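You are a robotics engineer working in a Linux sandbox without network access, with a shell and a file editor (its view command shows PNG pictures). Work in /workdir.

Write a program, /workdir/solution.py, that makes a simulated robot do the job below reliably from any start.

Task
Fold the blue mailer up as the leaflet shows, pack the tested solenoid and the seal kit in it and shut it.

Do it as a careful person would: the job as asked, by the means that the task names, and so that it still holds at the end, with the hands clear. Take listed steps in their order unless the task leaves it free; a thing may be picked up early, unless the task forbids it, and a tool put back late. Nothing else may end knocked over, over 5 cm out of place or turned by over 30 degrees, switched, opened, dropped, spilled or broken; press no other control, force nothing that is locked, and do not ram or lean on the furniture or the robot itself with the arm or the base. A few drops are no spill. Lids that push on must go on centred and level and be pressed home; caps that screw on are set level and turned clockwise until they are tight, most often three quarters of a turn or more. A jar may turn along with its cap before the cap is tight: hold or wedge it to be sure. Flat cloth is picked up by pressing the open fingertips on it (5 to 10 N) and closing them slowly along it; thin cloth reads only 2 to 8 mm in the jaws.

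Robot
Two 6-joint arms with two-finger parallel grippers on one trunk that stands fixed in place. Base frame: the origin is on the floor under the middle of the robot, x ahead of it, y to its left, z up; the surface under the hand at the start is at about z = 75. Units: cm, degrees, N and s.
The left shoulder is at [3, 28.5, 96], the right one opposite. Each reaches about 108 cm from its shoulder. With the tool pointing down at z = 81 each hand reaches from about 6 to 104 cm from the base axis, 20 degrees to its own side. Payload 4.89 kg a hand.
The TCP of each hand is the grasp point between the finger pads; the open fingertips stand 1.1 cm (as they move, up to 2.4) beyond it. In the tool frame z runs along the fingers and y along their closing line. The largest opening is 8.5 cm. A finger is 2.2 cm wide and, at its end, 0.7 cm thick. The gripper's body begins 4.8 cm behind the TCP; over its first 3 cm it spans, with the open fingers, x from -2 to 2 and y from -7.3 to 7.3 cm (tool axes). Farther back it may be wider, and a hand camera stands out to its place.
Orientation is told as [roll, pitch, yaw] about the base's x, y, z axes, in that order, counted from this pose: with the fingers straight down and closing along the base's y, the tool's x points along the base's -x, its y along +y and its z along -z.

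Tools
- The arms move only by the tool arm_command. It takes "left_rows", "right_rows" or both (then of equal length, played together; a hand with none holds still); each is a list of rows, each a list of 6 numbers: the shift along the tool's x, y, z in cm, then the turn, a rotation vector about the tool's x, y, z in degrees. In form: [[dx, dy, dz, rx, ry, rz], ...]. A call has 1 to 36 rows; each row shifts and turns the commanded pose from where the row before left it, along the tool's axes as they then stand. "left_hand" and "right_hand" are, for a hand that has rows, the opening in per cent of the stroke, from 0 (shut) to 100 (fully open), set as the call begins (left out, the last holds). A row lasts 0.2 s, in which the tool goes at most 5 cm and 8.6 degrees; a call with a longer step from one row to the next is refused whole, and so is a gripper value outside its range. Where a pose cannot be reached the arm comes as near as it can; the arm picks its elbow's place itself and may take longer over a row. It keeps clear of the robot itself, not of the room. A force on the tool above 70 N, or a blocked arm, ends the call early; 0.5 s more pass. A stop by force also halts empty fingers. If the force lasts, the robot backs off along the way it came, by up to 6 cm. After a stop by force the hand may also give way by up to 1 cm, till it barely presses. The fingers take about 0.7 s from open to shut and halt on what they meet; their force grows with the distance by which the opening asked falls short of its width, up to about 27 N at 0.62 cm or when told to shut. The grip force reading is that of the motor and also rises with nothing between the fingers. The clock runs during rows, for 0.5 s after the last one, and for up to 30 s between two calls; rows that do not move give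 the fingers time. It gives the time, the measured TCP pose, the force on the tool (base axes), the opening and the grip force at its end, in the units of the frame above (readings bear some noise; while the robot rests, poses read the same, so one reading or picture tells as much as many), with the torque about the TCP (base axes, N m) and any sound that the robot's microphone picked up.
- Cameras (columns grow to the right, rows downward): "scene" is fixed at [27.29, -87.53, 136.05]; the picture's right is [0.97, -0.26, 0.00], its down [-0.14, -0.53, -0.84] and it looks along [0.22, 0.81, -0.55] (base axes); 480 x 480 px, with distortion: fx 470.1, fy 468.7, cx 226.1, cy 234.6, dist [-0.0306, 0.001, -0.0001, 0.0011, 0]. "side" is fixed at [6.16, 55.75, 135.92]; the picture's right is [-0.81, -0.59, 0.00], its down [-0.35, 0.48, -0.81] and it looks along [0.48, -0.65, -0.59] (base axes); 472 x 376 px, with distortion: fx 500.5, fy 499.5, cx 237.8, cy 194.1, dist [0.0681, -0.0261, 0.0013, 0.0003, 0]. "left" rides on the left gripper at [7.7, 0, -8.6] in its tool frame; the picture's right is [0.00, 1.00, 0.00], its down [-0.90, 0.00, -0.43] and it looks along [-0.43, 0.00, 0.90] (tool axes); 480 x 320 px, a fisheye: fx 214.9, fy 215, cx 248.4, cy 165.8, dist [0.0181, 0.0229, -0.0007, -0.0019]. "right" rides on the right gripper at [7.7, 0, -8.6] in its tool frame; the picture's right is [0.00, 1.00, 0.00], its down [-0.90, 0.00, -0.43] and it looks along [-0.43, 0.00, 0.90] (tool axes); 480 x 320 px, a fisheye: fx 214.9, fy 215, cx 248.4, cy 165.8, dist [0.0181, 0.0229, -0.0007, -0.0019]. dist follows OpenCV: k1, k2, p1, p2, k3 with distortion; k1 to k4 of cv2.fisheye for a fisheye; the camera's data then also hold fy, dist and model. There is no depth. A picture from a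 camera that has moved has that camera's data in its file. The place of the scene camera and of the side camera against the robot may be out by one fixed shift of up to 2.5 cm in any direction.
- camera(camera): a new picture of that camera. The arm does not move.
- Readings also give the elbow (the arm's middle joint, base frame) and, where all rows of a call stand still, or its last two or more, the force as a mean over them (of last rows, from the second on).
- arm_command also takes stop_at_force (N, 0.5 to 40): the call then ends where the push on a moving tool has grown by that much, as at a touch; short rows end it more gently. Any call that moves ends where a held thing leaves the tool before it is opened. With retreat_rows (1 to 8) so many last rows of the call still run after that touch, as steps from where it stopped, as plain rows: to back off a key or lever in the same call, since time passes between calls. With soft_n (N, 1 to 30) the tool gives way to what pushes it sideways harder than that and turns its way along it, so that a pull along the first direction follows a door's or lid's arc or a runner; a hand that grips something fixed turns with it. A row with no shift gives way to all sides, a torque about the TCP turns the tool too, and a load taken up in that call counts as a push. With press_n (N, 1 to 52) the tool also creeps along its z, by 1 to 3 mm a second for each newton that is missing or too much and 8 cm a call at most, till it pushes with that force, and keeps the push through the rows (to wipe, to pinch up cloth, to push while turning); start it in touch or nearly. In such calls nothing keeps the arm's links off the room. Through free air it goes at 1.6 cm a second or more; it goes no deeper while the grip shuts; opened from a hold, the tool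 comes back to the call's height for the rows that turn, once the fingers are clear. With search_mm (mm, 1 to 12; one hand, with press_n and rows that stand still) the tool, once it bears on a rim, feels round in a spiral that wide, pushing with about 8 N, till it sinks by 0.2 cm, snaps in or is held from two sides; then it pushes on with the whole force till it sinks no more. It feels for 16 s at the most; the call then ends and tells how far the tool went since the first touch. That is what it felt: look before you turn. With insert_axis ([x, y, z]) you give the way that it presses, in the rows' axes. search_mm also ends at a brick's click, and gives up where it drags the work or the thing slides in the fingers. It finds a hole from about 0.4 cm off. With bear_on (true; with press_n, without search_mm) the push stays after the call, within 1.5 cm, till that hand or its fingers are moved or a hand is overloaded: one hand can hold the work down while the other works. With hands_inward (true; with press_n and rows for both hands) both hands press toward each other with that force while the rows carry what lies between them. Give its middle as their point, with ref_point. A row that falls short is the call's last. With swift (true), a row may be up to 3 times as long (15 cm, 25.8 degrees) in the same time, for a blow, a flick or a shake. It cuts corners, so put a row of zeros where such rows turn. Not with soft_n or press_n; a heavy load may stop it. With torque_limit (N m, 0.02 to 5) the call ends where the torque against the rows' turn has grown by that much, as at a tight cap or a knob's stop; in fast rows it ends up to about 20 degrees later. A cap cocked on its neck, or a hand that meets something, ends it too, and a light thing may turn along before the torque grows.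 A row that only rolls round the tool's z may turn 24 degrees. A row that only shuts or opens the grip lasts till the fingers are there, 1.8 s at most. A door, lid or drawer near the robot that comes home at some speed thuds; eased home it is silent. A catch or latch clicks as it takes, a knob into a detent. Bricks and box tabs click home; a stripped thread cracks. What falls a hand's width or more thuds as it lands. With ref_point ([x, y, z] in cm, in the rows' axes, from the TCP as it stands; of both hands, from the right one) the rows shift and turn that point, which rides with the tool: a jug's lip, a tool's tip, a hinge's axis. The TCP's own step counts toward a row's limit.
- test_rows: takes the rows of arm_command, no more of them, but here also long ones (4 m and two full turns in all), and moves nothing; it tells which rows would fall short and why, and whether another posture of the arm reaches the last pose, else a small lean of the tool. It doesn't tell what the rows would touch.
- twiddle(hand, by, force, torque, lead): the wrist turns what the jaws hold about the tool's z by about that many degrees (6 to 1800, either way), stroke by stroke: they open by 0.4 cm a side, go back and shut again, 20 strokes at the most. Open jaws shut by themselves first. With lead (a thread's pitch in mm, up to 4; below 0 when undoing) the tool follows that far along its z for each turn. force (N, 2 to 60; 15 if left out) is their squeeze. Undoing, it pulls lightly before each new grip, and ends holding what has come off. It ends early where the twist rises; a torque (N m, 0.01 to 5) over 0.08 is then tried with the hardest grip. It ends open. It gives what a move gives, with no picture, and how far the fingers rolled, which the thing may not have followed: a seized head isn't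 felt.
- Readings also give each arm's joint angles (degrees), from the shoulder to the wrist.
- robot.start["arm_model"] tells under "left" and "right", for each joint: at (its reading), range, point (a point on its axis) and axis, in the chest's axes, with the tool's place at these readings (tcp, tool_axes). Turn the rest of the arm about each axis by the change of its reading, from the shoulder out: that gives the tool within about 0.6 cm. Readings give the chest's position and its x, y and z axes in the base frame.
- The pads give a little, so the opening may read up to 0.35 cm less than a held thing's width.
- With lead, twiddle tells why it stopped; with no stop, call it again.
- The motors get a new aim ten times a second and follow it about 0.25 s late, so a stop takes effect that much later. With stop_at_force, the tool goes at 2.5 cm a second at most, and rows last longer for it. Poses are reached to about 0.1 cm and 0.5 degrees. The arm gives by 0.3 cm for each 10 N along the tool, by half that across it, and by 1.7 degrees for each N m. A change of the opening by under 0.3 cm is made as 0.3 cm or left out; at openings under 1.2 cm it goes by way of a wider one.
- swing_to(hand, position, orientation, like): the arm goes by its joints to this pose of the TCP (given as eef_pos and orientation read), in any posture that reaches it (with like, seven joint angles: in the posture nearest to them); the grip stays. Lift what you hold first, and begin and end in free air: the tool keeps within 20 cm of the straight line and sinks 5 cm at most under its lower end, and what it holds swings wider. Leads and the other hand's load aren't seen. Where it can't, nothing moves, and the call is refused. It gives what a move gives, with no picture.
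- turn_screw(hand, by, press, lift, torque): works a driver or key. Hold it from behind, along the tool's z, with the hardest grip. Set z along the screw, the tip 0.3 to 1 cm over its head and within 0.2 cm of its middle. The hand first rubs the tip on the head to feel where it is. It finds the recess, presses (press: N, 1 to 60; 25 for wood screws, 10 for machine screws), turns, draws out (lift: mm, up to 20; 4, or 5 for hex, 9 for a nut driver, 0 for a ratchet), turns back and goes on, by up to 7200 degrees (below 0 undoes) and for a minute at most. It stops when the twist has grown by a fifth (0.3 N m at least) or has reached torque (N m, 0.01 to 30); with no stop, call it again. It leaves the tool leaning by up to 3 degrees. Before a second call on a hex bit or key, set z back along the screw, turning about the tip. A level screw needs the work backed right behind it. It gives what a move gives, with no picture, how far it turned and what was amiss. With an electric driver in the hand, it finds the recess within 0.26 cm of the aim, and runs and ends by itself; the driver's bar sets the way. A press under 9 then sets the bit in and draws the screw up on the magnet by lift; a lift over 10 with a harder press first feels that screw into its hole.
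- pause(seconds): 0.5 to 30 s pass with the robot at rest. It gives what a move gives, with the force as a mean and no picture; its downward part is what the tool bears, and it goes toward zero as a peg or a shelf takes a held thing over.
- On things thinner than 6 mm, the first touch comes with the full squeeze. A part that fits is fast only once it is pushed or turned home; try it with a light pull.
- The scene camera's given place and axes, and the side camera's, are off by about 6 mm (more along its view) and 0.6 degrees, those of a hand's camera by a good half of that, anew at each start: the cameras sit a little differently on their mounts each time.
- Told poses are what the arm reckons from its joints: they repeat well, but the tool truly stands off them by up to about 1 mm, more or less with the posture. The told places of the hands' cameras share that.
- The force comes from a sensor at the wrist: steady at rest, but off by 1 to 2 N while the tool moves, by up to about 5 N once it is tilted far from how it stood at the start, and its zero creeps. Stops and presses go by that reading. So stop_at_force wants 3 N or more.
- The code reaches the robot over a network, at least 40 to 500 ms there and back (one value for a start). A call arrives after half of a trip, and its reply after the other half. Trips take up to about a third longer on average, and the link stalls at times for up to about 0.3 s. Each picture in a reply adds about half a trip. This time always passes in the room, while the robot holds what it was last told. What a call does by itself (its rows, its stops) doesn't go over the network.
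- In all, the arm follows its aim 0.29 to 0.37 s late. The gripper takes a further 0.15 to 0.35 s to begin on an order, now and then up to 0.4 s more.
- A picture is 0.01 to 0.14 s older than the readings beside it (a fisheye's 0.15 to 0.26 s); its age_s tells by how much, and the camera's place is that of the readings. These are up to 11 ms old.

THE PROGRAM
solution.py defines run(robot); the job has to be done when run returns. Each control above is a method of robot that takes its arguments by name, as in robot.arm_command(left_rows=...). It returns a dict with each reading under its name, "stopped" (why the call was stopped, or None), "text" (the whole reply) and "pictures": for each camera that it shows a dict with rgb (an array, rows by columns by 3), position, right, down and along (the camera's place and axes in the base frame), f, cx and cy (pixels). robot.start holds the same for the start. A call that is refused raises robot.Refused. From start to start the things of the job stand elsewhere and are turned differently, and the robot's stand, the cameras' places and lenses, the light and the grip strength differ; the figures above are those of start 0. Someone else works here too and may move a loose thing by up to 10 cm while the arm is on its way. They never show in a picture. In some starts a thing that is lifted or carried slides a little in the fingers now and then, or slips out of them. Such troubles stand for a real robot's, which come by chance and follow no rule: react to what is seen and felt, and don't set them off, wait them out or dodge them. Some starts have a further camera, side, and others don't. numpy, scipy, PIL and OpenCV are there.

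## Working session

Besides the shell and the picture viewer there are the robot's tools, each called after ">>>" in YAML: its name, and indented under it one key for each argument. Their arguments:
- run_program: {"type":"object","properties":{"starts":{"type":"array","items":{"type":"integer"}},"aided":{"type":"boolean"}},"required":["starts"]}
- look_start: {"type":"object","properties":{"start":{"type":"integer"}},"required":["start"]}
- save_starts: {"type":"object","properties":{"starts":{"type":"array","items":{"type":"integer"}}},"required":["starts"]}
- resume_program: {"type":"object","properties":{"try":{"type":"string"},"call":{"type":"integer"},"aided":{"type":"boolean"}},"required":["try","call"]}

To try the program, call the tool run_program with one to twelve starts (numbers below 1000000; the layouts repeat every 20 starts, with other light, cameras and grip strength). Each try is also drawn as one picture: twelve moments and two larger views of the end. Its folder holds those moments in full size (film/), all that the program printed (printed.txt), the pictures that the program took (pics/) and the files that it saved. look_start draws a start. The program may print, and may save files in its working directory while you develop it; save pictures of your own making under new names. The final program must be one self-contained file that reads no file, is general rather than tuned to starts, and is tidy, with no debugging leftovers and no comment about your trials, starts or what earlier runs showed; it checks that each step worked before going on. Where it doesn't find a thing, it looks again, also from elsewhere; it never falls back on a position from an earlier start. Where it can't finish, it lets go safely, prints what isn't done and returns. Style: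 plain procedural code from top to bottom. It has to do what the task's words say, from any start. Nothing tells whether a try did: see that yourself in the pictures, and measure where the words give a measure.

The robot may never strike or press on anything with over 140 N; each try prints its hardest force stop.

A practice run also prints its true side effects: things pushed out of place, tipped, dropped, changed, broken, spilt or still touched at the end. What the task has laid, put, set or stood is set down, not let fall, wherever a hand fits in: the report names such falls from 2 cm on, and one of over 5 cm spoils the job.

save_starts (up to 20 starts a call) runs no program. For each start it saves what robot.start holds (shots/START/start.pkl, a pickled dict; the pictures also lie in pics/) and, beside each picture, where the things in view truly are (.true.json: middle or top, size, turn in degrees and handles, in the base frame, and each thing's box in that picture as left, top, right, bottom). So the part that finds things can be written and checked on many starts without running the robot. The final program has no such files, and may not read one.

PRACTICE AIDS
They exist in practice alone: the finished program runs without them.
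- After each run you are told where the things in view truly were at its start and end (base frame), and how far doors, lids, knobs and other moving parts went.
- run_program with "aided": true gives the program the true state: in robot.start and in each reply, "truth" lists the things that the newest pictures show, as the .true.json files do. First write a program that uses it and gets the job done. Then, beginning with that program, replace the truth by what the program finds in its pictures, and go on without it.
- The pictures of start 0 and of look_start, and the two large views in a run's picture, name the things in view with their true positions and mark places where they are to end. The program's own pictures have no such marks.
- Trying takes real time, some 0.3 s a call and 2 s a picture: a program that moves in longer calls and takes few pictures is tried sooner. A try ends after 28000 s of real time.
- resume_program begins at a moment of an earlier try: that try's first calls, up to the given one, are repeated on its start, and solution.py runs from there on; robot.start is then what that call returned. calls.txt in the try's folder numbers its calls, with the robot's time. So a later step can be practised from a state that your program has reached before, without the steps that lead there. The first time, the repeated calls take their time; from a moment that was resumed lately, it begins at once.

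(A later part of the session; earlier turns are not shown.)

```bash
    pry('left', (-2.5, -5.65), -V, 6.45, 66)
    S['box'][:2] = to_base(S['box'], where('right') - pinned)[:2]
    R = axes(-V, -22, -25)
    move({'left': [at([-4.5, v, z], R) for v, z in ((-14, 7), (-13, 1.6), (-11.8, 1.6))] + [finger(60)]}, step=1)
    overfold('left', hinge, -V, finger)
    shift('left', -2.5 * V, rest=0)
    rise('left', 14)
    let_go('right')
    for hand in HANDS:
        shift(hand, 16 * SIDE[hand] * U + 4 * Z, rest=0)
    _, angles = look(('back', 'front'), front=90)
    if angles['front'] < 65:
        raise Setback('the front wall does not stay up')
    S['folds'].update(angles)


# ---------------------------------------------------------------- ears and side walls

def release(hand):
    s = SIDE[hand]
    grip(hand, 3)
    S['holder'] = None
    shift(hand, [3.5 * s, 0, 10], rest=0)
    shift(hand, [14 * s, 0, 2])


def clasp(hand, v, z):
    """Hold the mailer by the upper edge of an upright panel, taking over from the other hand."""
    if S['holder'] == (hand, v, z):
        return
    s = SIDE[hand]
    R, spot = axes(s * U, 20 * s, 0), np.array([3.8 * s, v, z])
    rise(hand, z + 11)
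    move({hand: [at(spot + [u * s, 0, 8.5], R) for u in (15, 3.1)]}, widths={hand: 5.5})
    approach(hand, spot, R)
    if not 0.15 < grip(hand, 0) < 0.6:
        raise Setback('the card is not between the fingers')
    if S['holder']:
        release(OTHER[hand])
    S['holder'] = (hand, v, z)


def hold_front(hand):
    """Hold the mailer by its front wall, where the hands reach all round it."""
    clasp(hand, -5.65, 3.6)
    if not lies_at(S['spots']['work'], 0.3):
        s = SIDE[hand]
        S['box'] = S['spots']['work'].copy()
        go(hand, [3.8 * s, -5.65, 3.6], axes(s * U, 20 * s, 0), step=1, turn=2, rest=2)


def fold_in(hand, hinge, ahead, heights, inward):
    """Sweep an ear or a wing round its upright crease till it lies flat, so that it springs back to square."""
    s = SIDE[hand]

    def finger(angle):
        height = np.interp(angle, [0, 90, 150], heights)
        R = axes(-V, s * np.interp(angle, [100, 140, 172], [42, 30, 20]),
                 ahead * np.interp(angle, [-10, 25, 90, 140, 172], inward))
        return behind(np.array([*hinge, height]), s * U, angle, 4.0, R, up=ahead * V)

    R, v = axes(-V, 42 * s, 0), hinge[1] - 6.1 * ahead
    move({hand: [at([22 * s, v, heights[0] + 9], R), at([12.2 * s, v, heights[0]], R)]}, widths={hand: 0})
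    move({hand: [finger(a) for a in span(-10, 172, 8)]}, step=1, rest=2)
    move({hand: [finger(a) for a in span(172, 75, 8)]}, step=1)
    shift(hand, 11 * s * U + 9 * Z)


def ears():
    for hand in HANDS:
        hold_front(OTHER[hand])
        fold_in(hand, (9 * SIDE[hand], 5.68), -1, (2.0, 1.6, 1.1), (0, 8, 8, 14, 19))
        fold_in(hand, (9 * SIDE[hand], -5.68), 1, (2.0, 1.6, 1.1), (0, 0, 0, 2, 10))
    release('left')
    _, angles = look(('back',), ears=90, front=90)
    S['folds'].update(angles, ears=90, front=90)


def side_wall(hand):
    """Raise a side over its ears, roll its top and its inner wall down inside, and press the tabs home."""
    other, s = OTHER[hand], SIDE[hand]
    out = s * U
    hinge = 9.33 * out + 0.15 * Z
    hold_front(other)
    level = S['aim'][other]

    def tilted(angle):
        pivot, Q = to_base(S['box'], -9.33 * out), rot(rot(Z, S['box'][2]) @ (-s * V), angle)
        return pivot + Q @ (level[0] - pivot), Q @ level[1]

    def finger(wall, top, flap, lean, width=0.0):
        knee = swing(swing(hinge, out, wall, 6.5), out, wall + top, 0.67)
        return at(swing(knee, out, wall + top + flap, 3.2, -0.15), axes(-V, lean * s, 0),
                  (0, s * (width / 2 + 0.35), reach(width)))

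    R, pad = axes(-V, 55 * s, 0), (0, 1.05 * s, -0.2)
    go(hand, 28 * out + 12 * Z, R, width=0)
    approach(hand, 26.5 * out + 3.6 * Z, R, pad)
    move({other: [tilted(4), tilted(9)]}, step=0.6)
    go(hand, 22.1 * out + 3.6 * Z, R, pad, step=1)
    move({other: [tilted(4), level]}, step=0.6)
    move({hand: [at(swing(hinge, out, a, 13.3), R, pad) for a in span(16, 52)]}, step=1)

    stages = np.array([(55, 8, 8, 50), (90, 10, 8, 35), (90, 50, 8, 20), (90, 85, 8, 0)], float)
    move({hand: [finger(*x) for i in (0, 1) for x in np.linspace(stages[i], stages[i + 1], 8)]}, step=1)
    for width in (1.5, 3, 4.4):
        move({hand: [finger(*stages[2], width)]}, step=0.5, widths={hand: width})
    move({hand: [finger(*x, width) for x in np.linspace(stages[2], stages[3], 6)[1:]]}, step=1)
    R = axes(-V)
    move({hand: [at((9.55 - width / 2) * out + z * Z, R, (0, 0, reach(width))) for z in (5.5, 3.0)]}, step=0.4)
    for width in (3.2, 2.2, 1.5):
        go(hand, (9.5 - width / 2) * out + 2.2 * Z, R, (0, 0, reach(width)), width, step=0.5, rest=2)
    go(hand, 9.0 * out + 2.2 * Z, R, width=0, rest=4)
    pinched = opening(hand)
    grip(hand, 3)
    rise(hand, 12)
    if not 0.6 < pinched < 1.3:
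        raise Setback(f'the {hand} side wall did not close over its ears')

    R = axes(-V, 0, -15)
    go(hand, 9 * out + 11 * Z, R, width=0)
    approach(hand, 9 * out + 7.9 * Z, R)
    if not feel(hand, -1.5 * Z):
        raise Setback(f'the {hand} side wall does not stay up')
    press(hand, -Z, 32, rest=10)
    let_go(hand)
    shift(hand, 12 * out + 4 * Z)
    S['folds'][hand] = 90


def sides():
    for hand in HANDS[::-1]:
        if hand not in S['folds']:
            side_wall(hand)
    release('right')
    S['folds'].update(back=90)
    look()


# ---------------------------------------------------------------- packing and shutting

def pack(name):
    hand = pick(name)
    s, slot = SIDE[hand], THINGS[name]['slot']
    carry(hand, name, [(24 * s, -1, 3.2), (18.5 * s, 0.3, 3.2), (17.5 * s, 0.3, 8.6), (slot, 0.3, 8.6)], S['box'])
    set_down(hand, name, 0.3)
    shift(hand, 22 * s * U)
    look()


def wings():
    for hand in HANDS[::-1]:
        clasp(OTHER[hand], 5.7, 21.0)
        fold_in(hand, (8.23 * SIDE[hand], 5.7), -1, (13, 13, 13), (0, 8, 12, 20, 25))
    release('right')
    look(wings=90, flap=0)
    S['folds'].update(wings=90, flap=0)


def shut():
    """Crease the tuck flap, then take flap and lid between the fingers and steer the flap in behind the front wall."""
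    hinge, width = np.array([0, 5.65, 6.65]), 4.5

    def knee(lid, u):
        return swing(hinge + u * U, V, 90 + lid, 10.96)

    def bent(lid, flap):
        return at(swing(knee(lid, 3.8), V, 90 + lid + flap, 3.4), rot(U, lid + flap) @ axes(U, 20, 0))

    def on_flap(lid, flap, radius, lean):
        point = swing(knee(lid, 2), V, 90 + lid + flap, radius, -0.2)
        return at(point, axes(U, 0, -lean), (0, width / 2, reach(width)))

    def on_lid(lid, lean):
        point = swing(hinge + 2 * U, V, 90 + lid, 6.85, -0.15)
        return at(point, axes(U, 0, -lean), (0, -width / 2, reach(width)))

    def through(pose, stages, **options):
        return move({'right': [pose(*x) for a, b in zip(stages, stages[1:]) for x in np.linspace(a, b, 8)]},
                    step=1, **options)

    clasp('right', 5.7, 21.0)
    R, off, rim = axes(-U, -22, 0), (-0.5, 0, reach(7)), np.array([-9.48, 0, 6.85])
    go('left', rim + [-10, 0, 8], R, off, 7)
    approach('left', rim + 0.9 * Z, R, off)
    bear('left', 25)

    through(bent, [(0, 0), (-12, 85), (0, 42)])
    grip('right', width)
    S['holder'] = None
    shift('right', [2, -4, 5])
    go('right', [2, 7, 28], axes(U))
    through(on_flap, [(0, 20, 5.3, 0), (3, 70, 5.0, 0), (3, 112, 4.4, 0), (30, 118, 4.4, 0), (54, 120, 3.9, 10),
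                      (62, 118, 3.6, 16), (70, 112, 3.2, 22)])
    through(on_lid, [(70, 22), (76, 0), (88, -15), (93, -15)])
    rise('right', 16)
    let_go('left')
    _, angles = look(('lid',), lid=90, flap=90)
    if angles['lid'] < 80:
        raise Setback('the lid does not stay shut')
EOF
cat > src/f_run.py <<'EOF'


# ---------------------------------------------------------------- the job

JOB = [
    ('find the mailer and the things to pack', take_stock),
    ('line up the blank', line_up),
    ('fold the back wall up', back_wall),
    ('slide the mailer back', push_back),
    ('fold the front wall up', front_wall),
    ('fold the ears in', ears),
    ('roll the side walls', sides),
    ('pack the seal kit', lambda: pack('seal kit')),
    ('pack the solenoid', lambda: pack('solenoid')),
    ('fold the lid wings', wings),
    ('shut the lid', shut),
]


def run(robot):
    S.clear()
    S.update(robot=robot, last=robot.start, box=np.array([55.0, 0.0, -90.0]), folds={}, holder=None, carrying=None)
    S['aim'] = {hand: measured(hand) for hand in HANDS}
    for task, step in JOB:
        try:
            step()
        except Setback as why:
            print(f'Could not {task}: {why}')
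            return
    print('The mailer is folded, packed and shut.')
EOF
cat > dev/hook.py <<'EOF'


# ---- development hooks
import sys as _sys, pickle as _pickle
np.set_printoptions(precision=2, suppress=True, linewidth=200)
_L = {'n': 0, 'seen': {}, 'T': {}}
def log(*a): print(*a, file=_L['f'], flush=True)
def _short(n): return ''.join(w[0] for w in n.split()).upper() if n != 'lid' else 'LID'
def _things(r):
    t = r.get('truth') or []
    if isinstance(t, dict): t = t.get('things', t)
    return {x['name'].replace('blue mailer ', ''): x for x in t}
class _Proxy:
    def __init__(self, robot): self.r = robot; self.start = robot.start; self.Refused = robot.Refused
    def __getattr__(self, name):
        def call(**kw):
            r = getattr(self.r, name)(**kw); _L['n'] += 1
            f = _sys._getframe(1); names = []
            while f and f.f_code.co_name not in ('run', '_run'):
                if f.f_code.co_name not in ('send', 'move', '<lambda>', '<listcomp>', 'shift', 'go'): names.append(f.f_code.co_name)
                f = f.f_back
            s = f"#{_L['n']} {'.'.join(names[::-1])}"
            old, S['last'] = S['last'], r
            for h in HANDS:
                if h + '_rows' in kw:
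                    s += f" | {h[0]} " + ','.join('%.1f' % x for x in where(h)) + ' F' + ','.join('%.0f' % x for x in force(h)) + (f" w{opening(h)}" if 0.05 < opening(h) < 8.3 else '')
            S['last'] = old
            if r.get('stopped'): s += ' touch' if 'changed by as' in r['stopped'] else ' !!STOP ' + r['stopped'][:75]
            if r.get('heard'): s += ' !!HEARD ' + r['heard']
            T = _things(r); _L['T'].update(T); seen = _L['seen']; t = ''
            for n in sorted(T):
                if 'now' in T[n] and abs(T[n]['now'] - seen.get(n, 0)) >= 2.5:
                    seen[n] = T[n]['now']; t += f" {_short(n)}={T[n]['now']:.0f}"
            for n, tag in (('blue mailer', 'box'), ('seal kit', 'kit'), ('tested solenoid', 'sol')):
                if n in T:
                    m = T[n]; b = np.array([*m['centre'], m['yaw'] / 5])
                    if np.abs(b - seen.get(n, 0)).max() > 0.25:
                        seen[n] = b; t += f" {tag}{m['centre']}{m['yaw']:.0f}".replace(', ', ',') + (f"t{m['tilt']}" if m.get('tilt') else '')
            log(s + (' ||' + t if t else ''))
            return r
        return call
def _err(p):
    m = _L['T'].get('blue mailer')
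    return None if not m else np.array([p[0] - m['centre'][0], p[1] - m['centre'][1], wrap(p[2] - m['yaw'])])
_find_mailer, _find_thing, _calibrate, _lay_out, _run = find_mailer, find_thing, calibrate, lay_out, run
def find_mailer(pics, folds, *a, **k):
    r = _find_mailer(pics, folds, *a, **k)
    log('  @@ mailer', r[0], 'err', _err(r[0]), 'mech', _err(S['box']), {k: round(float(v)) for k, v in r[1].items()}, *['%.3f' % x for x in r[2:]]); return r
def find_thing(pics, name, *a, **k):
    r = _find_thing(pics, name, *a, **k); log('  @@', name, '%.2f' % r[0], r[1]); return r
def calibrate(*a):
    r = _calibrate(*a); log('  @@ cal err', _err(r[1]), S['left', 'mount'], S['right', 'mount']); return r
def lay_out(pics):
    _lay_out(pics); log('  @@ spots', S['spots'])
    cv2.imwrite('map.png', np.dstack([S['bare'] * 120, needed_room() * 120, (footprint('solenoid', 0) | footprint('seal kit', 0)) * 255]).astype(np.uint8)[::-1, ::-1])
def _wrapped(task, step):
    def f():
        log('==', task, _L['n'])
        _pickle.dump({k: v for k, v in S.items() if k not in ('robot', 'last')}, open(f"S_{_L['n']}.pkl", 'wb'))
        try: step()
        except Setback as e: log('  !!SETBACK', e); raise
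    return f
JOB = [(t, _wrapped(t, s)) for t, s in JOB]
def run(robot):
    _L['f'] = open('log.txt', 'w'); _L['T'].update(_things(robot.start))
    if RESUME:
        global JOB
        path, first, count = RESUME
        _L['n'] = int(re.search(r'S_(\d+)', path).group(1)); JOB = JOB[first:first + count]
        keep = _pickle.load(open(path, 'rb'))
        class D(dict):
            def clear(self): pass
            def update(self, **k): dict.update(self, **k); dict.update(self, keep)
        globals()['S'] = D()
    _run(_Proxy(robot))
EOF
cat > dev/m.sh <<'EOF'
#!/bin/bash
# dev/m.sh            -> logging build;  dev/m.sh final -> clean build;  dev/m.sh RUN CALL FIRST COUNT -> resume build
cd /workdir; cat src/*.py > solution.py
if [ "$1" != final ]; then
  cat dev/hook.py >> solution.py
  if [ -n "$2" ]; then python3 - "$@" >> solution.py <<'PY'
import sys,base64
run,call,first,count=sys.argv[1:5]
b=base64.b64encode(__import__('zlib').compress(open(f'/workdir/runs/{run}/S_{call}.pkl','rb').read())).decode()
print(f"open('S_{call}.pkl','wb').write(__import__('zlib').decompress(__import__('base64').b64decode('{b}')))")
print(f"RESUME=('S_{call}.pkl',{first},{count})")
PY
  else echo "RESUME=None" >> solution.py; fi
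fi
python3 -m py_compile solution.py
EOF
chmod +x dev/m.sh; dev/m.sh; python3 - <<'EOF'
import sys; sys.path.insert(0,'/workdir/dev'); sys.path.insert(0,'/workdir')
from tools import loadpic, truth, glob, tile, save
exec(''.join(open(f).read() for f in sorted(glob.glob('/workdir/src/*.py'))))
np.set_printoptions(precision=1,suppress=True)
ims=[]
for s in (21,22,23,26,29,30,35,37,38,39):
    S.clear()
    pics=[develop('left' if 'left' in f else 'right',loadpic(f)) for f in sorted(glob.glob(f'/workdir/runs/039_start{s}/pics/00[1-9]*.png'))]
    S['box']=find_mailer(pics,{})[0]
    for n in THINGS: S[n]=find_thing(pics,n)[1]
    lay_out(pics); print(s,S['spots'])
    room=needed_room()
    im=np.dstack([(footprint('solenoid', 0) | footprint('seal kit', 0)) * 255, room * 120, S['bare'] * 160]).astype(np.uint8)
    for name in THINGS:
        others = np.any([footprint(other, 3) for other in THINGS if other != name], 0)
        spare = np.minimum(clearance(S['bare'] & ~others) - 1.0, clearance(~room))
        own_side = (CELLS[..., 1] - S['spots']['work'][1]) * (S[name][1] - S['spots']['work'][1]) > 0
        merit = np.minimum(spare, 7) - 0.03 * np.linalg.norm(CELLS - S[name][:2], axis=2)
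        merit[~own_side | (CELLS[..., 0] > 82) | (CELLS[..., 0] < 33)] = -np.inf
        best = np.unravel_index(np.argmax(merit), merit.shape); print('   ',name,CELLS[best],spare[best]); cv2.circle(im,(int(best[1]),int(best[0])),7,(255,255,0),1)
    ims.append(im[::-1,::-1])
save('/workdir/v/a.png',tile(ims,4))
EOF
```

```text
21 {'turn': array([54.2,  8. ]), 'back': array([ 46.5,   8. , -90. ]), 'front': array([ 57.2,   8. , -90. ]), 'work': array([ 50.,   8., -90.])}
    seal kit [ 62.5 -24.5] 7.0
    solenoid [62.5 40. ] 7.0
22 {'turn': array([38.8,  6.2]), 'back': array([ 33.8,   6.2, -90. ]), 'front': array([ 50. ,   6.2, -90. ]), 'work': array([ 50. ,   6.2, -90. ])}
    seal kit [ 35.5 -27. ] 7.0
    solenoid [65. 35.] 6.999999
23 {'turn': array([59.2,  6.2]), 'back': array([ 49.5,   6.2, -90. ]), 'front': array([ 62.2,   6.2, -90. ]), 'work': array([ 54.2,   6.2, -90. ])}
    seal kit [ 67. -29.] 7.0
    solenoid [73.5 38. ] 6.9922495
26 {'turn': array([48.8,  1.8]), 'back': array([ 43.8,   1.8, -90. ]), 'front': array([ 51.8,   1.8, -90. ]), 'work': array([ 50. ,   1.8, -90. ])}
    seal kit [ 73.5 -23. ] 7.0
    solenoid [62.5 37. ] 7.0
29 {'turn': array([49.2,  7. ]), 'back': array([ 44.2,   7. , -90. ]), 'front': array([ 52.2,   7. , -90. ]), 'work': array([ 50.,   7., -90.])}
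    seal kit [ 62.5 -25. ] 7.0
    solenoid [65. 39.] 7.699999
30 {'turn': array([59.2,  6.2]), 'back': array([ 49.5,   6.2, -90. ]), 'front': array([ 62.2,   6.2, -90. ]), 'work': array([ 54.2,   6.2, -90. ])}
    seal kit [ 67. -29.] 7.0
    solenoid [66.5 40.5] 7.0
35 {'turn': array([58.8,  0. ]), 'back': array([ 49.,   0., -90.]), 'front': array([ 61.8,   0. , -90. ]), 'work': array([ 53.8,   0. , -90. ])}
    seal kit [ 73.  -34.5] 7.5
    solenoid [66. 32.] 7.0
37 {'turn': array([38.2,  0. ]), 'back': array([ 33.2,   0. , -90. ]), 'front': array([ 50.,   0., -90.]), 'work': array([ 50.,   0., -90.])}
    seal kit [ 33.  -45.5] 7.0
    solenoid [35.5 32. ] 7.0
38 {'turn': array([58.8,  7.5]), 'back': array([ 49. ,   7.5, -90. ]), 'front': array([ 61.8,   7.5, -90. ]), 'work': array([ 53.8,   7.5, -90. ])}
    seal kit [ 69. -25.] 7.090699
    solenoid [68.  39.5] 7.0
39 {'turn': array([39.8,  1.2]), 'back': array([ 34.8,   1.2, -90. ]), 'front': array([ 50. ,   1.2, -90. ]), 'work': array([ 50. ,   1.2, -90. ])}
    seal kit [ 35.5 -39.5] 6.9922495
    solenoid [62.5 32.5] 7.0
```

View /workdir/v/a.png

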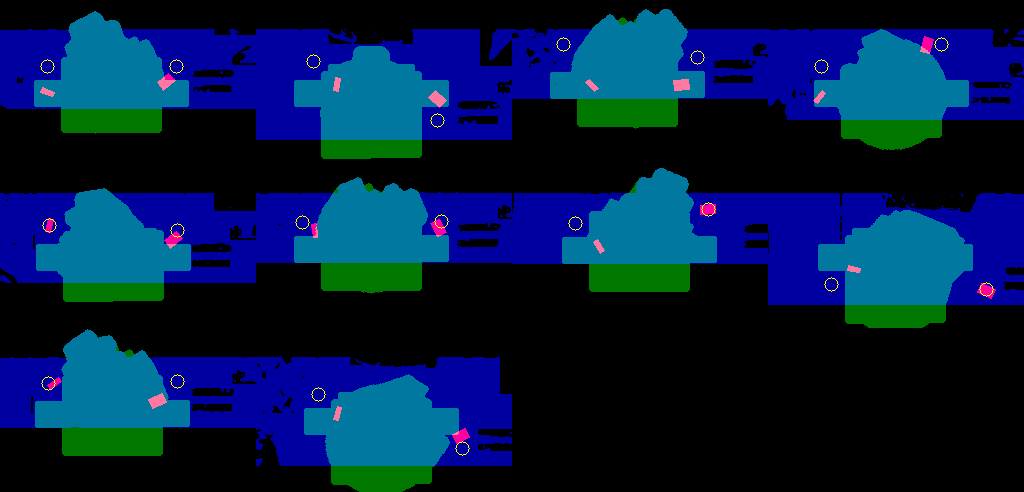

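```bash
cd /workdir; ls; wc -l src/*.py dev/*.py; cat dev/m.sh; cat src/a_base.py
```

```text
__pycache__
dev
pics
runs
shots
solution.py
src
start0
v
   65 src/a_base.py
  245 src/b_vision.py
  199 src/c_motion.py
  188 src/d_table.py
  363 src/e_fold.py
   30 src/f_run.py
   75 dev/hook.py
  168 dev/lib.py
   16 dev/show.py
  341 dev/stages.py
   15 dev/t1.py
   42 dev/tools.py
   16 dev/x1.py
   25 dev/x2.py
   17 dev/x3.py
   23 dev/x4.py
   10 dev/x5.py
    5 dev/x6.py
    8 dev/x7.py
 1851 total
#!/bin/bash
# dev/m.sh            -> logging build;  dev/m.sh final -> clean build;  dev/m.sh RUN CALL FIRST COUNT -> resume build
cd /workdir; cat src/*.py > solution.py
if [ "$1" != final ]; then
  cat dev/hook.py >> solution.py
  if [ -n "$2" ]; then python3 - "$@" >> solution.py <<'PY'
import sys,base64
run,call,first,count=sys.argv[1:5]
b=base64.b64encode(__import__('zlib').compress(open(f'/workdir/runs/{run}/S_{call}.pkl','rb').read())).decode()
print(f"open('S_{call}.pkl','wb').write(__import__('zlib').decompress(__import__('base64').b64decode('{b}')))")
print(f"RESUME=('S_{call}.pkl',{first},{count})")
PY
  else echo "RESUME=None" >> solution.py; fi
fi
python3 -m py_compile solution.py
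"""Fold the blue mailer, pack the solenoid and the seal kit in it, and shut it.

Mailer frame: the origin is on the table under the middle of the mailer's floor, u runs along the floor's
long side, v toward the lid, z up. The mailer is worked on with its lid away from the robot, so u points
to the robot's right. Units are cm, degrees and N.
"""
import re

import cv2
import numpy as np
from scipy.ndimage import map_coordinates
from scipy.optimize import least_squares
from scipy.spatial.transform import Rotation

TABLE = 75.0
U, V, Z = np.eye(3)
DOWN = np.diag([-1.0, 1.0, -1.0])
HANDS = ('left', 'right')
SIDE = {'left': -1, 'right': 1}
OTHER = {'left': 'right', 'right': 'left'}
OPEN = 8.5
TIP = (0, 0, 2.4)

S = {}


class Setback(Exception):
    """A step did not do what it should."""


# ---------------------------------------------------------------- geometry

def unit(v):
    return np.asarray(v, float) / np.linalg.norm(v)


def rot(axis, angle):
    return Rotation.from_rotvec(unit(axis) * np.radians(angle)).as_matrix()


def wrap(angle, period=360.0):
    return (angle + period / 2) % period - period / 2


def heading(v):
    return np.degrees(np.arctan2(v[1], v[0]))


def span(a, b, by=4):
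    return np.linspace(a, b, max(2, int(np.ceil(abs(b - a) / by)) + 1))


def swing(hinge, out, angle, radius, side=0.0, up=Z):
    """A point on a panel that has turned by this angle from `out` toward `up`, `side` off its plane."""
    a = np.radians(angle)
    return hinge + radius * (np.cos(a) * out + np.sin(a) * up) + side * (np.cos(a) * up - np.sin(a) * out)


def to_base(place, points):
    """Points of a thing that lies on the table at place = (x, y, yaw), in the base frame."""
    return np.asarray(points, float) @ rot(Z, place[2]).T + [place[0], place[1], TABLE]


def to_local(place, points):
    return (np.asarray(points, float) - [place[0], place[1], TABLE]) @ rot(Z, place[2])
```

```bash
cd /workdir; cat src/b_vision.py
```

```text
# ---------------------------------------------------------------- pictures

def project(pic, points):
    """Pixels of base-frame points in a hand camera's fisheye picture."""
    d = np.asarray(points, float) - pic['position']
    x, y, z = d @ pic['right'], d @ pic['down'], d @ pic['along']
    r = np.hypot(x, y) + 1e-9
    angle = np.arctan2(r, z)
    scale = angle * np.polyval([*pic['dist'][3::-1], 1], angle ** 2) / r
    return np.stack([pic['f'] * scale * x + pic['cx'], pic['fy'] * scale * y + pic['cy']], -1)


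def remounted(pic, error):
    """A picture with its camera shifted (cm) and turned (degrees) along its own axes."""
    axes = np.column_stack([pic['right'], pic['down'], pic['along']])
    right, down, along = (axes @ Rotation.from_rotvec(error[3:], degrees=True).as_matrix()).T
    return {**pic, 'position': pic['position'] + axes @ error[:3], 'right': right, 'down': down, 'along': along}


def develop(hand, pic):
    """Add to a picture the part that the fingers leave clear, and its colours as logarithms against the table's."""
    pic = remounted({k: np.asarray(v) for k, v in pic.items()}, S.get((hand, 'mount'), np.zeros(6)))
    pic['hand'] = hand
    rows, cols = np.indices(pic['rgb'].shape[:2])
    x, y = (cols - pic['cx']) / pic['f'], (rows - pic['cy']) / pic['fy']
    angle = np.hypot(x, y) + 1e-9
    pic['clear'] = (angle < 1.08) & (y * np.tan(np.minimum(angle, 1.5)) / angle < 0.09) & (rows > 1)
    tone = np.log(cv2.GaussianBlur(pic['rgb'].astype(np.float32), (0, 0), 0.7) + 8)
    if (hand, 'cast') not in S:
        grey = pic['clear'] & (np.ptp(tone, axis=2) < 0.45) & (pic['rgb'].max(2) < 200)
        S[hand, 'cast'] = np.median((tone - tone.mean(2, keepdims=True))[grey], axis=0)
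    tone -= S[hand, 'cast']
    grey = pic['clear'] & (np.ptp(tone, axis=2) < 0.15)
    pic['tone'] = tone - np.median(tone[grey])
    blue = (tone[..., 2] - tone[..., 0] > 0.4) & (tone[..., 2] - tone[..., 1] > 0.1) & pic['clear']
    pic['blue'] = cv2.morphologyEx(blue.astype(np.uint8), cv2.MORPH_CLOSE, np.ones((5, 5), np.uint8))
    return pic


def grid(x0, x1, y0, y1, cell):
    return np.stack(np.meshgrid(np.arange(x0, x1, cell), np.arange(y0, y1, cell), indexing='ij'), -1)


def from_above(pic, cells, height):
    """A picture's colours at these cells of a level plane, and which of the cells it shows."""
    pixels = project(pic, np.dstack([cells, np.full(cells.shape[:2], TABLE + height)])).astype(np.float32)
    return (cv2.remap(pic['tone'], pixels, None, cv2.INTER_LINEAR),
            cv2.remap(pic['clear'].astype(np.uint8), pixels, None, cv2.INTER_NEAREST) > 0)


# ---------------------------------------------------------------- finding the mailer

def panel(corners):
    """The rim of a flat panel as points about a centimetre apart."""
    corners = np.array(corners, float)
    rim = np.vstack([np.linspace(a, b, int(np.linalg.norm(b - a)) + 1, endpoint=False)
                     for a, b in zip(corners, np.roll(corners, -1, 0))])
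    return np.column_stack([rim, np.full(len(rim), 0.25)])


FLOOR = panel([(-9.33, -5.65), (9.33, -5.65), (9.33, 5.65), (-9.33, 5.65)])
WALL = panel([(-9, 5.65), (9, 5.65), (9, 12.12), (-9, 12.12)])
EAR = panel([(9, 5.8), (14.05, 5.8), (14.05, 10.6), (11.6, 11.9), (9, 11.9)])
OUTER = panel([(9.33, -5.65), (15.83, -5.65), (15.83, 5.65), (9.33, 5.65)])
INNER = panel([(15.83, -5.3), (22.9, -4.95), (22.9, 4.95), (15.83, 5.3)])
LID = panel([(-8.23, 12.12), (8.23, 12.12), (8.23, 23.11), (-8.23, 23.11)])
WING = panel([(8.23, 12.5), (9.7, 12.95), (11.5, 14.35), (13.5, 17.1), (13.5, 20.5), (8.23, 22.5)])
FLAP = panel([(-7.6, 23.11), (7.6, 23.11), (7.6, 27.4), (6.3, 28.95), (-6.3, 28.95), (-7.6, 27.4)])


def card(back=0, front=0, ears=0, left=0, right=0, wings=0, lid=0, flap=0):
    """The mailer's panels with its creases at these angles; a side that is up is taken to be rolled over."""
    def bent(points, axis, at, angle):
        hinge = np.array([at * (axis is V), at * (axis is U), 0.15])
        return (points - hinge) @ rot(U if axis is U else -V, angle).T + hinge

    def both(points):
        return [points, points * [-1, 1, 1]]

    wall = [WALL] + both(bent(EAR, V, 9, ears))
    top = [LID, bent(FLAP, U, 23.11, flap)] + both(bent(WING, V, 8.23, wings))
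    panels = [FLOOR] + [bent(p, U, 5.65, front) * [1, -1, 1] for p in wall]
    panels += [bent(p, U, 5.65, back) for p in wall + [bent(p, U, 12.12, lid) for p in top]]
    for sign, angle in ((-1, left), (1, right)):
        side = [bent(OUTER, V, 9.33, angle) + [0.2, 0, 0.2]] if angle else [OUTER, INNER]
        panels += [p * [sign, 1, 1] for p in side]
    return panels


def silhouette(pic, place, panels):
    mask = np.zeros(pic['clear'].shape, np.uint8)
    pixels = np.round(project(pic, to_base(place, np.vstack(panels))) * 16).astype(np.int32)
    for rim in np.split(pixels, np.cumsum([len(p) for p in panels])[:-1]):
        cv2.fillPoly(mask, [rim], 1, shift=4)
    return mask


def blue_card(pic):
    """The blue of a picture without the specks and prints that are too small to be the mailer."""
    _, labels, stats, _ = cv2.connectedComponentsWithStats(pic['blue'])
    areas = stats[:, cv2.CC_STAT_AREA] * (np.arange(len(stats)) > 0)
    return (areas >= max(0.35 * areas.max(), 1))[labels]


def overlap(pics, masks, place, panels):
    drawn = [(silhouette(p, place, panels) > 0) & p['clear'] for p in pics]
    return sum((d & m).sum() for d, m in zip(drawn, masks)) / max(1, sum((d | m).sum() for d, m in zip(drawn, masks)))


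def search_mailer(pics, masks, panels):
    """Rough places of the mailer, best first: at every turn its outline is slid onto the middle of the blue."""
    def middle(pic, mask):
        m = cv2.moments(mask.astype(np.uint8))
        return np.array([m['m10'], m['m01']]) / max(m['m00'], 1)

    pic, mask = max(zip(pics, masks), key=lambda both: both[1].sum())
    cells = grid(15, 100, -60, 60, 1.0).reshape(-1, 2)
    pixels = project(pic, np.column_stack([cells, np.full(len(cells), TABLE)]))
    def on_table(pixel):
        return cells[np.argmin(np.linalg.norm(pixels - pixel, axis=1))]

    target, places = on_table(middle(pic, mask)), []
    for yaw in range(0, 360, 8):
        place = np.array([*(target - (rot(Z, yaw) @ np.vstack(panels).mean(0))[:2]), yaw])
        for _ in range(4):
            drawn = (silhouette(pic, place, panels) > 0) & pic['clear']
            if drawn.any():
                place[:2] += target - on_table(middle(pic, drawn))
        places.append(place)
    return sorted(places, key=lambda place: -overlap(pics, masks, place, panels))


def fit_outline(pics, masks, view, first, weights):
    """Vary x from `first` till the outline that view(x) = (pictures, place, panels) gives lies on the blue's rim."""
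    def sample(image, pic, place, points):
        return map_coordinates(image, project(pic, to_base(place, points))[:, ::-1].T, order=1)

    def depth(mask):
        return cv2.distanceTransform(mask.astype(np.uint8), cv2.DIST_L2, 5)

    fields = [depth(~m & p['clear']) - depth(m | ~p['clear']) for p, m in zip(pics, masks)]
    x = np.array([*first, *[0.0] * len(pics)])
    for scale in (6, 2.5, 1, 1):
        pics, place, panels = view(x)
        points = np.vstack(panels)
        rims = [(sample(depth(silhouette(p, place, panels)), p, place, points) < 1.6)
                & (sample(depth(p['clear']), p, place, points) > 2 + 2 * scale) for p in pics]

        def misfit(x):
            pics, place, panels = view(x)
            points, blurs = np.vstack(panels), x[len(first):]
            gaps = np.concatenate([sample(f, p, place, points[rim]) + blur
                                   for f, p, rim, blur in zip(fields, pics, rims, blurs)])
            gaps = np.sign(gaps) * scale * np.sqrt(np.log1p((gaps / scale) ** 2))
            return np.concatenate([gaps, (x[:len(first)] - first) * weights, blurs])

        x = least_squares(misfit, x, max_nfev=12).x
    return x[:len(first)]


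def fit_mailer(pics, masks, place, folds, loose=()):
    """The mailer's place, the angles of its `loose` creases, and how well it then overlaps the blue."""
    def view(x):
        return pics, x[:3], card(**{**folds, **dict(zip(loose, x[3:]))})

    x = fit_outline(pics, masks, view, np.array([*place, *(folds[name] for name in loose)], float),
                    [0, 0, 0] + [0.15] * len(loose))
    return np.array([x[0], x[1], wrap(x[2])]), dict(zip(loose, x[3:])), overlap(pics, masks, *view(x)[1:])


def calibrate(pics, place):
    """Find how the hand cameras sit on their mounts from several views of the flat blank."""
    panels = card()

    def view(x):
        return [remounted(p, x[3:9] if p['hand'] == 'left' else x[9:15]) for p in pics], x[:3], panels

    x = fit_outline(pics, [blue_card(p) for p in pics], view, np.array([*place, *np.zeros(12)]), [0, 0, 0] + [5] * 12)
    for hand, error in zip(HANDS, (x[3:9], x[9:15])):
        S[hand, 'mount'] = S.get((hand, 'mount'), 0) + error
    return view(x)[:2]


def find_mailer(pics, folds, expected=None, loose=()):
    masks = [blue_card(p) for p in pics]
    fits = [] if expected is None else [fit_mailer(pics, masks, expected, folds, loose)]
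    if not fits or fits[0][2] < 0.88:
        fits += [fit_mailer(pics, masks, place, folds, loose) for place in search_mailer(pics, masks, card(**folds))[:3]]
    return max(fits, key=lambda fit: fit[2])


# ---------------------------------------------------------------- finding the things to pack

# A thing's looks are patches (from, to along it; from, to across it; colour against the table's).
THINGS = {
    'seal kit': dict(hand='right', length=7.5, width=4.8, top=1.8, slot=2.0, looks=[
        (-3.75, 3.75, -2.4, 0.6, (1.1, 1.1, 1.05)), (-3.75, 3.75, 0.6, 2.4, (0.4, 0.95, 0.55))]),
    'solenoid': dict(hand='left', length=6.6, width=2.4, top=1.5, slot=-3.3, looks=[
        (-3.3, -2.4, -1.0, 1.0, (-0.3, -0.3, -0.3)), (-2.4, 0.9, -1.2, 1.2, (1.0, 0.8, -0.1)),
        (0.9, 3.3, -0.5, 0.5, (0.8, 0.8, 0.75))]),
}


def likeness(name, yaw, cell):
    """How a thing that lies at this turn looks from above, with a margin of table round it."""
    thing = THINGS[name]
    half = cell * round((np.hypot(thing['length'], thing['width']) / 2 + 0.5) / cell)
    along, across = (grid(-half, half + cell / 2, -half, half + cell / 2, cell) @ rot(Z, yaw)[:2, :2]).transpose(2, 0, 1)
    image = np.zeros((*along.shape, 3), np.float32)
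    for a, b, c, d, colour in thing['looks']:
        inside = np.minimum.reduce([along - a, b - along, across - c, d - across])
        image += np.clip(inside / (1.5 * cell) + 0.5, 0, 1)[..., None] * np.float32(colour)
    return image


def stressed(tone):
    """Colour counts for more than brightness, which shadows and sheen change."""
    light = tone.mean(2, keepdims=True)
    return (light + 2.5 * (tone - light)).astype(np.float32)


def match_thing(pic, name, cells, yaws):
    cell = cells[1, 0, 0] - cells[0, 0, 0]
    tone, shown = from_above(pic, cells, THINGS[name]['top'])
    tone[~shown | (tone[..., 2] - tone[..., 0] > 0.35) & (tone[..., 2] > tone[..., 1])] = 0
    tone = stressed(tone) + np.random.default_rng(0).normal(0, 0.03, tone.shape).astype(np.float32)
    best = (0.0, np.zeros(3))
    for yaw in yaws:
        image = stressed(likeness(name, yaw, cell))
        _, score, _, (col, row) = cv2.minMaxLoc(cv2.matchTemplate(tone, image, cv2.TM_CCOEFF_NORMED))
        if score > best[0]:
            best = (score, np.array([*cells[row + len(image) // 2, col + len(image) // 2], wrap(yaw)]))
    return best


def find_thing(pics, name, near=None):
    """The best match of a thing in these pictures, as its score and its place."""
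    area = (20, 92, -60, 60) if near is None else (near[0] - 18, near[0] + 18, near[1] - 18, near[1] + 18)
    found = []
    for pic in pics:
        _, (x, y, yaw) = match_thing(pic, name, grid(*area, 0.4), range(0, 360, 12))
        found.append(match_thing(pic, name, grid(x - 6.5, x + 6.5, y - 6.5, y + 6.5, 0.15), yaw + np.arange(-10, 11, 2)))
    return max(found, key=lambda both: both[0])
```

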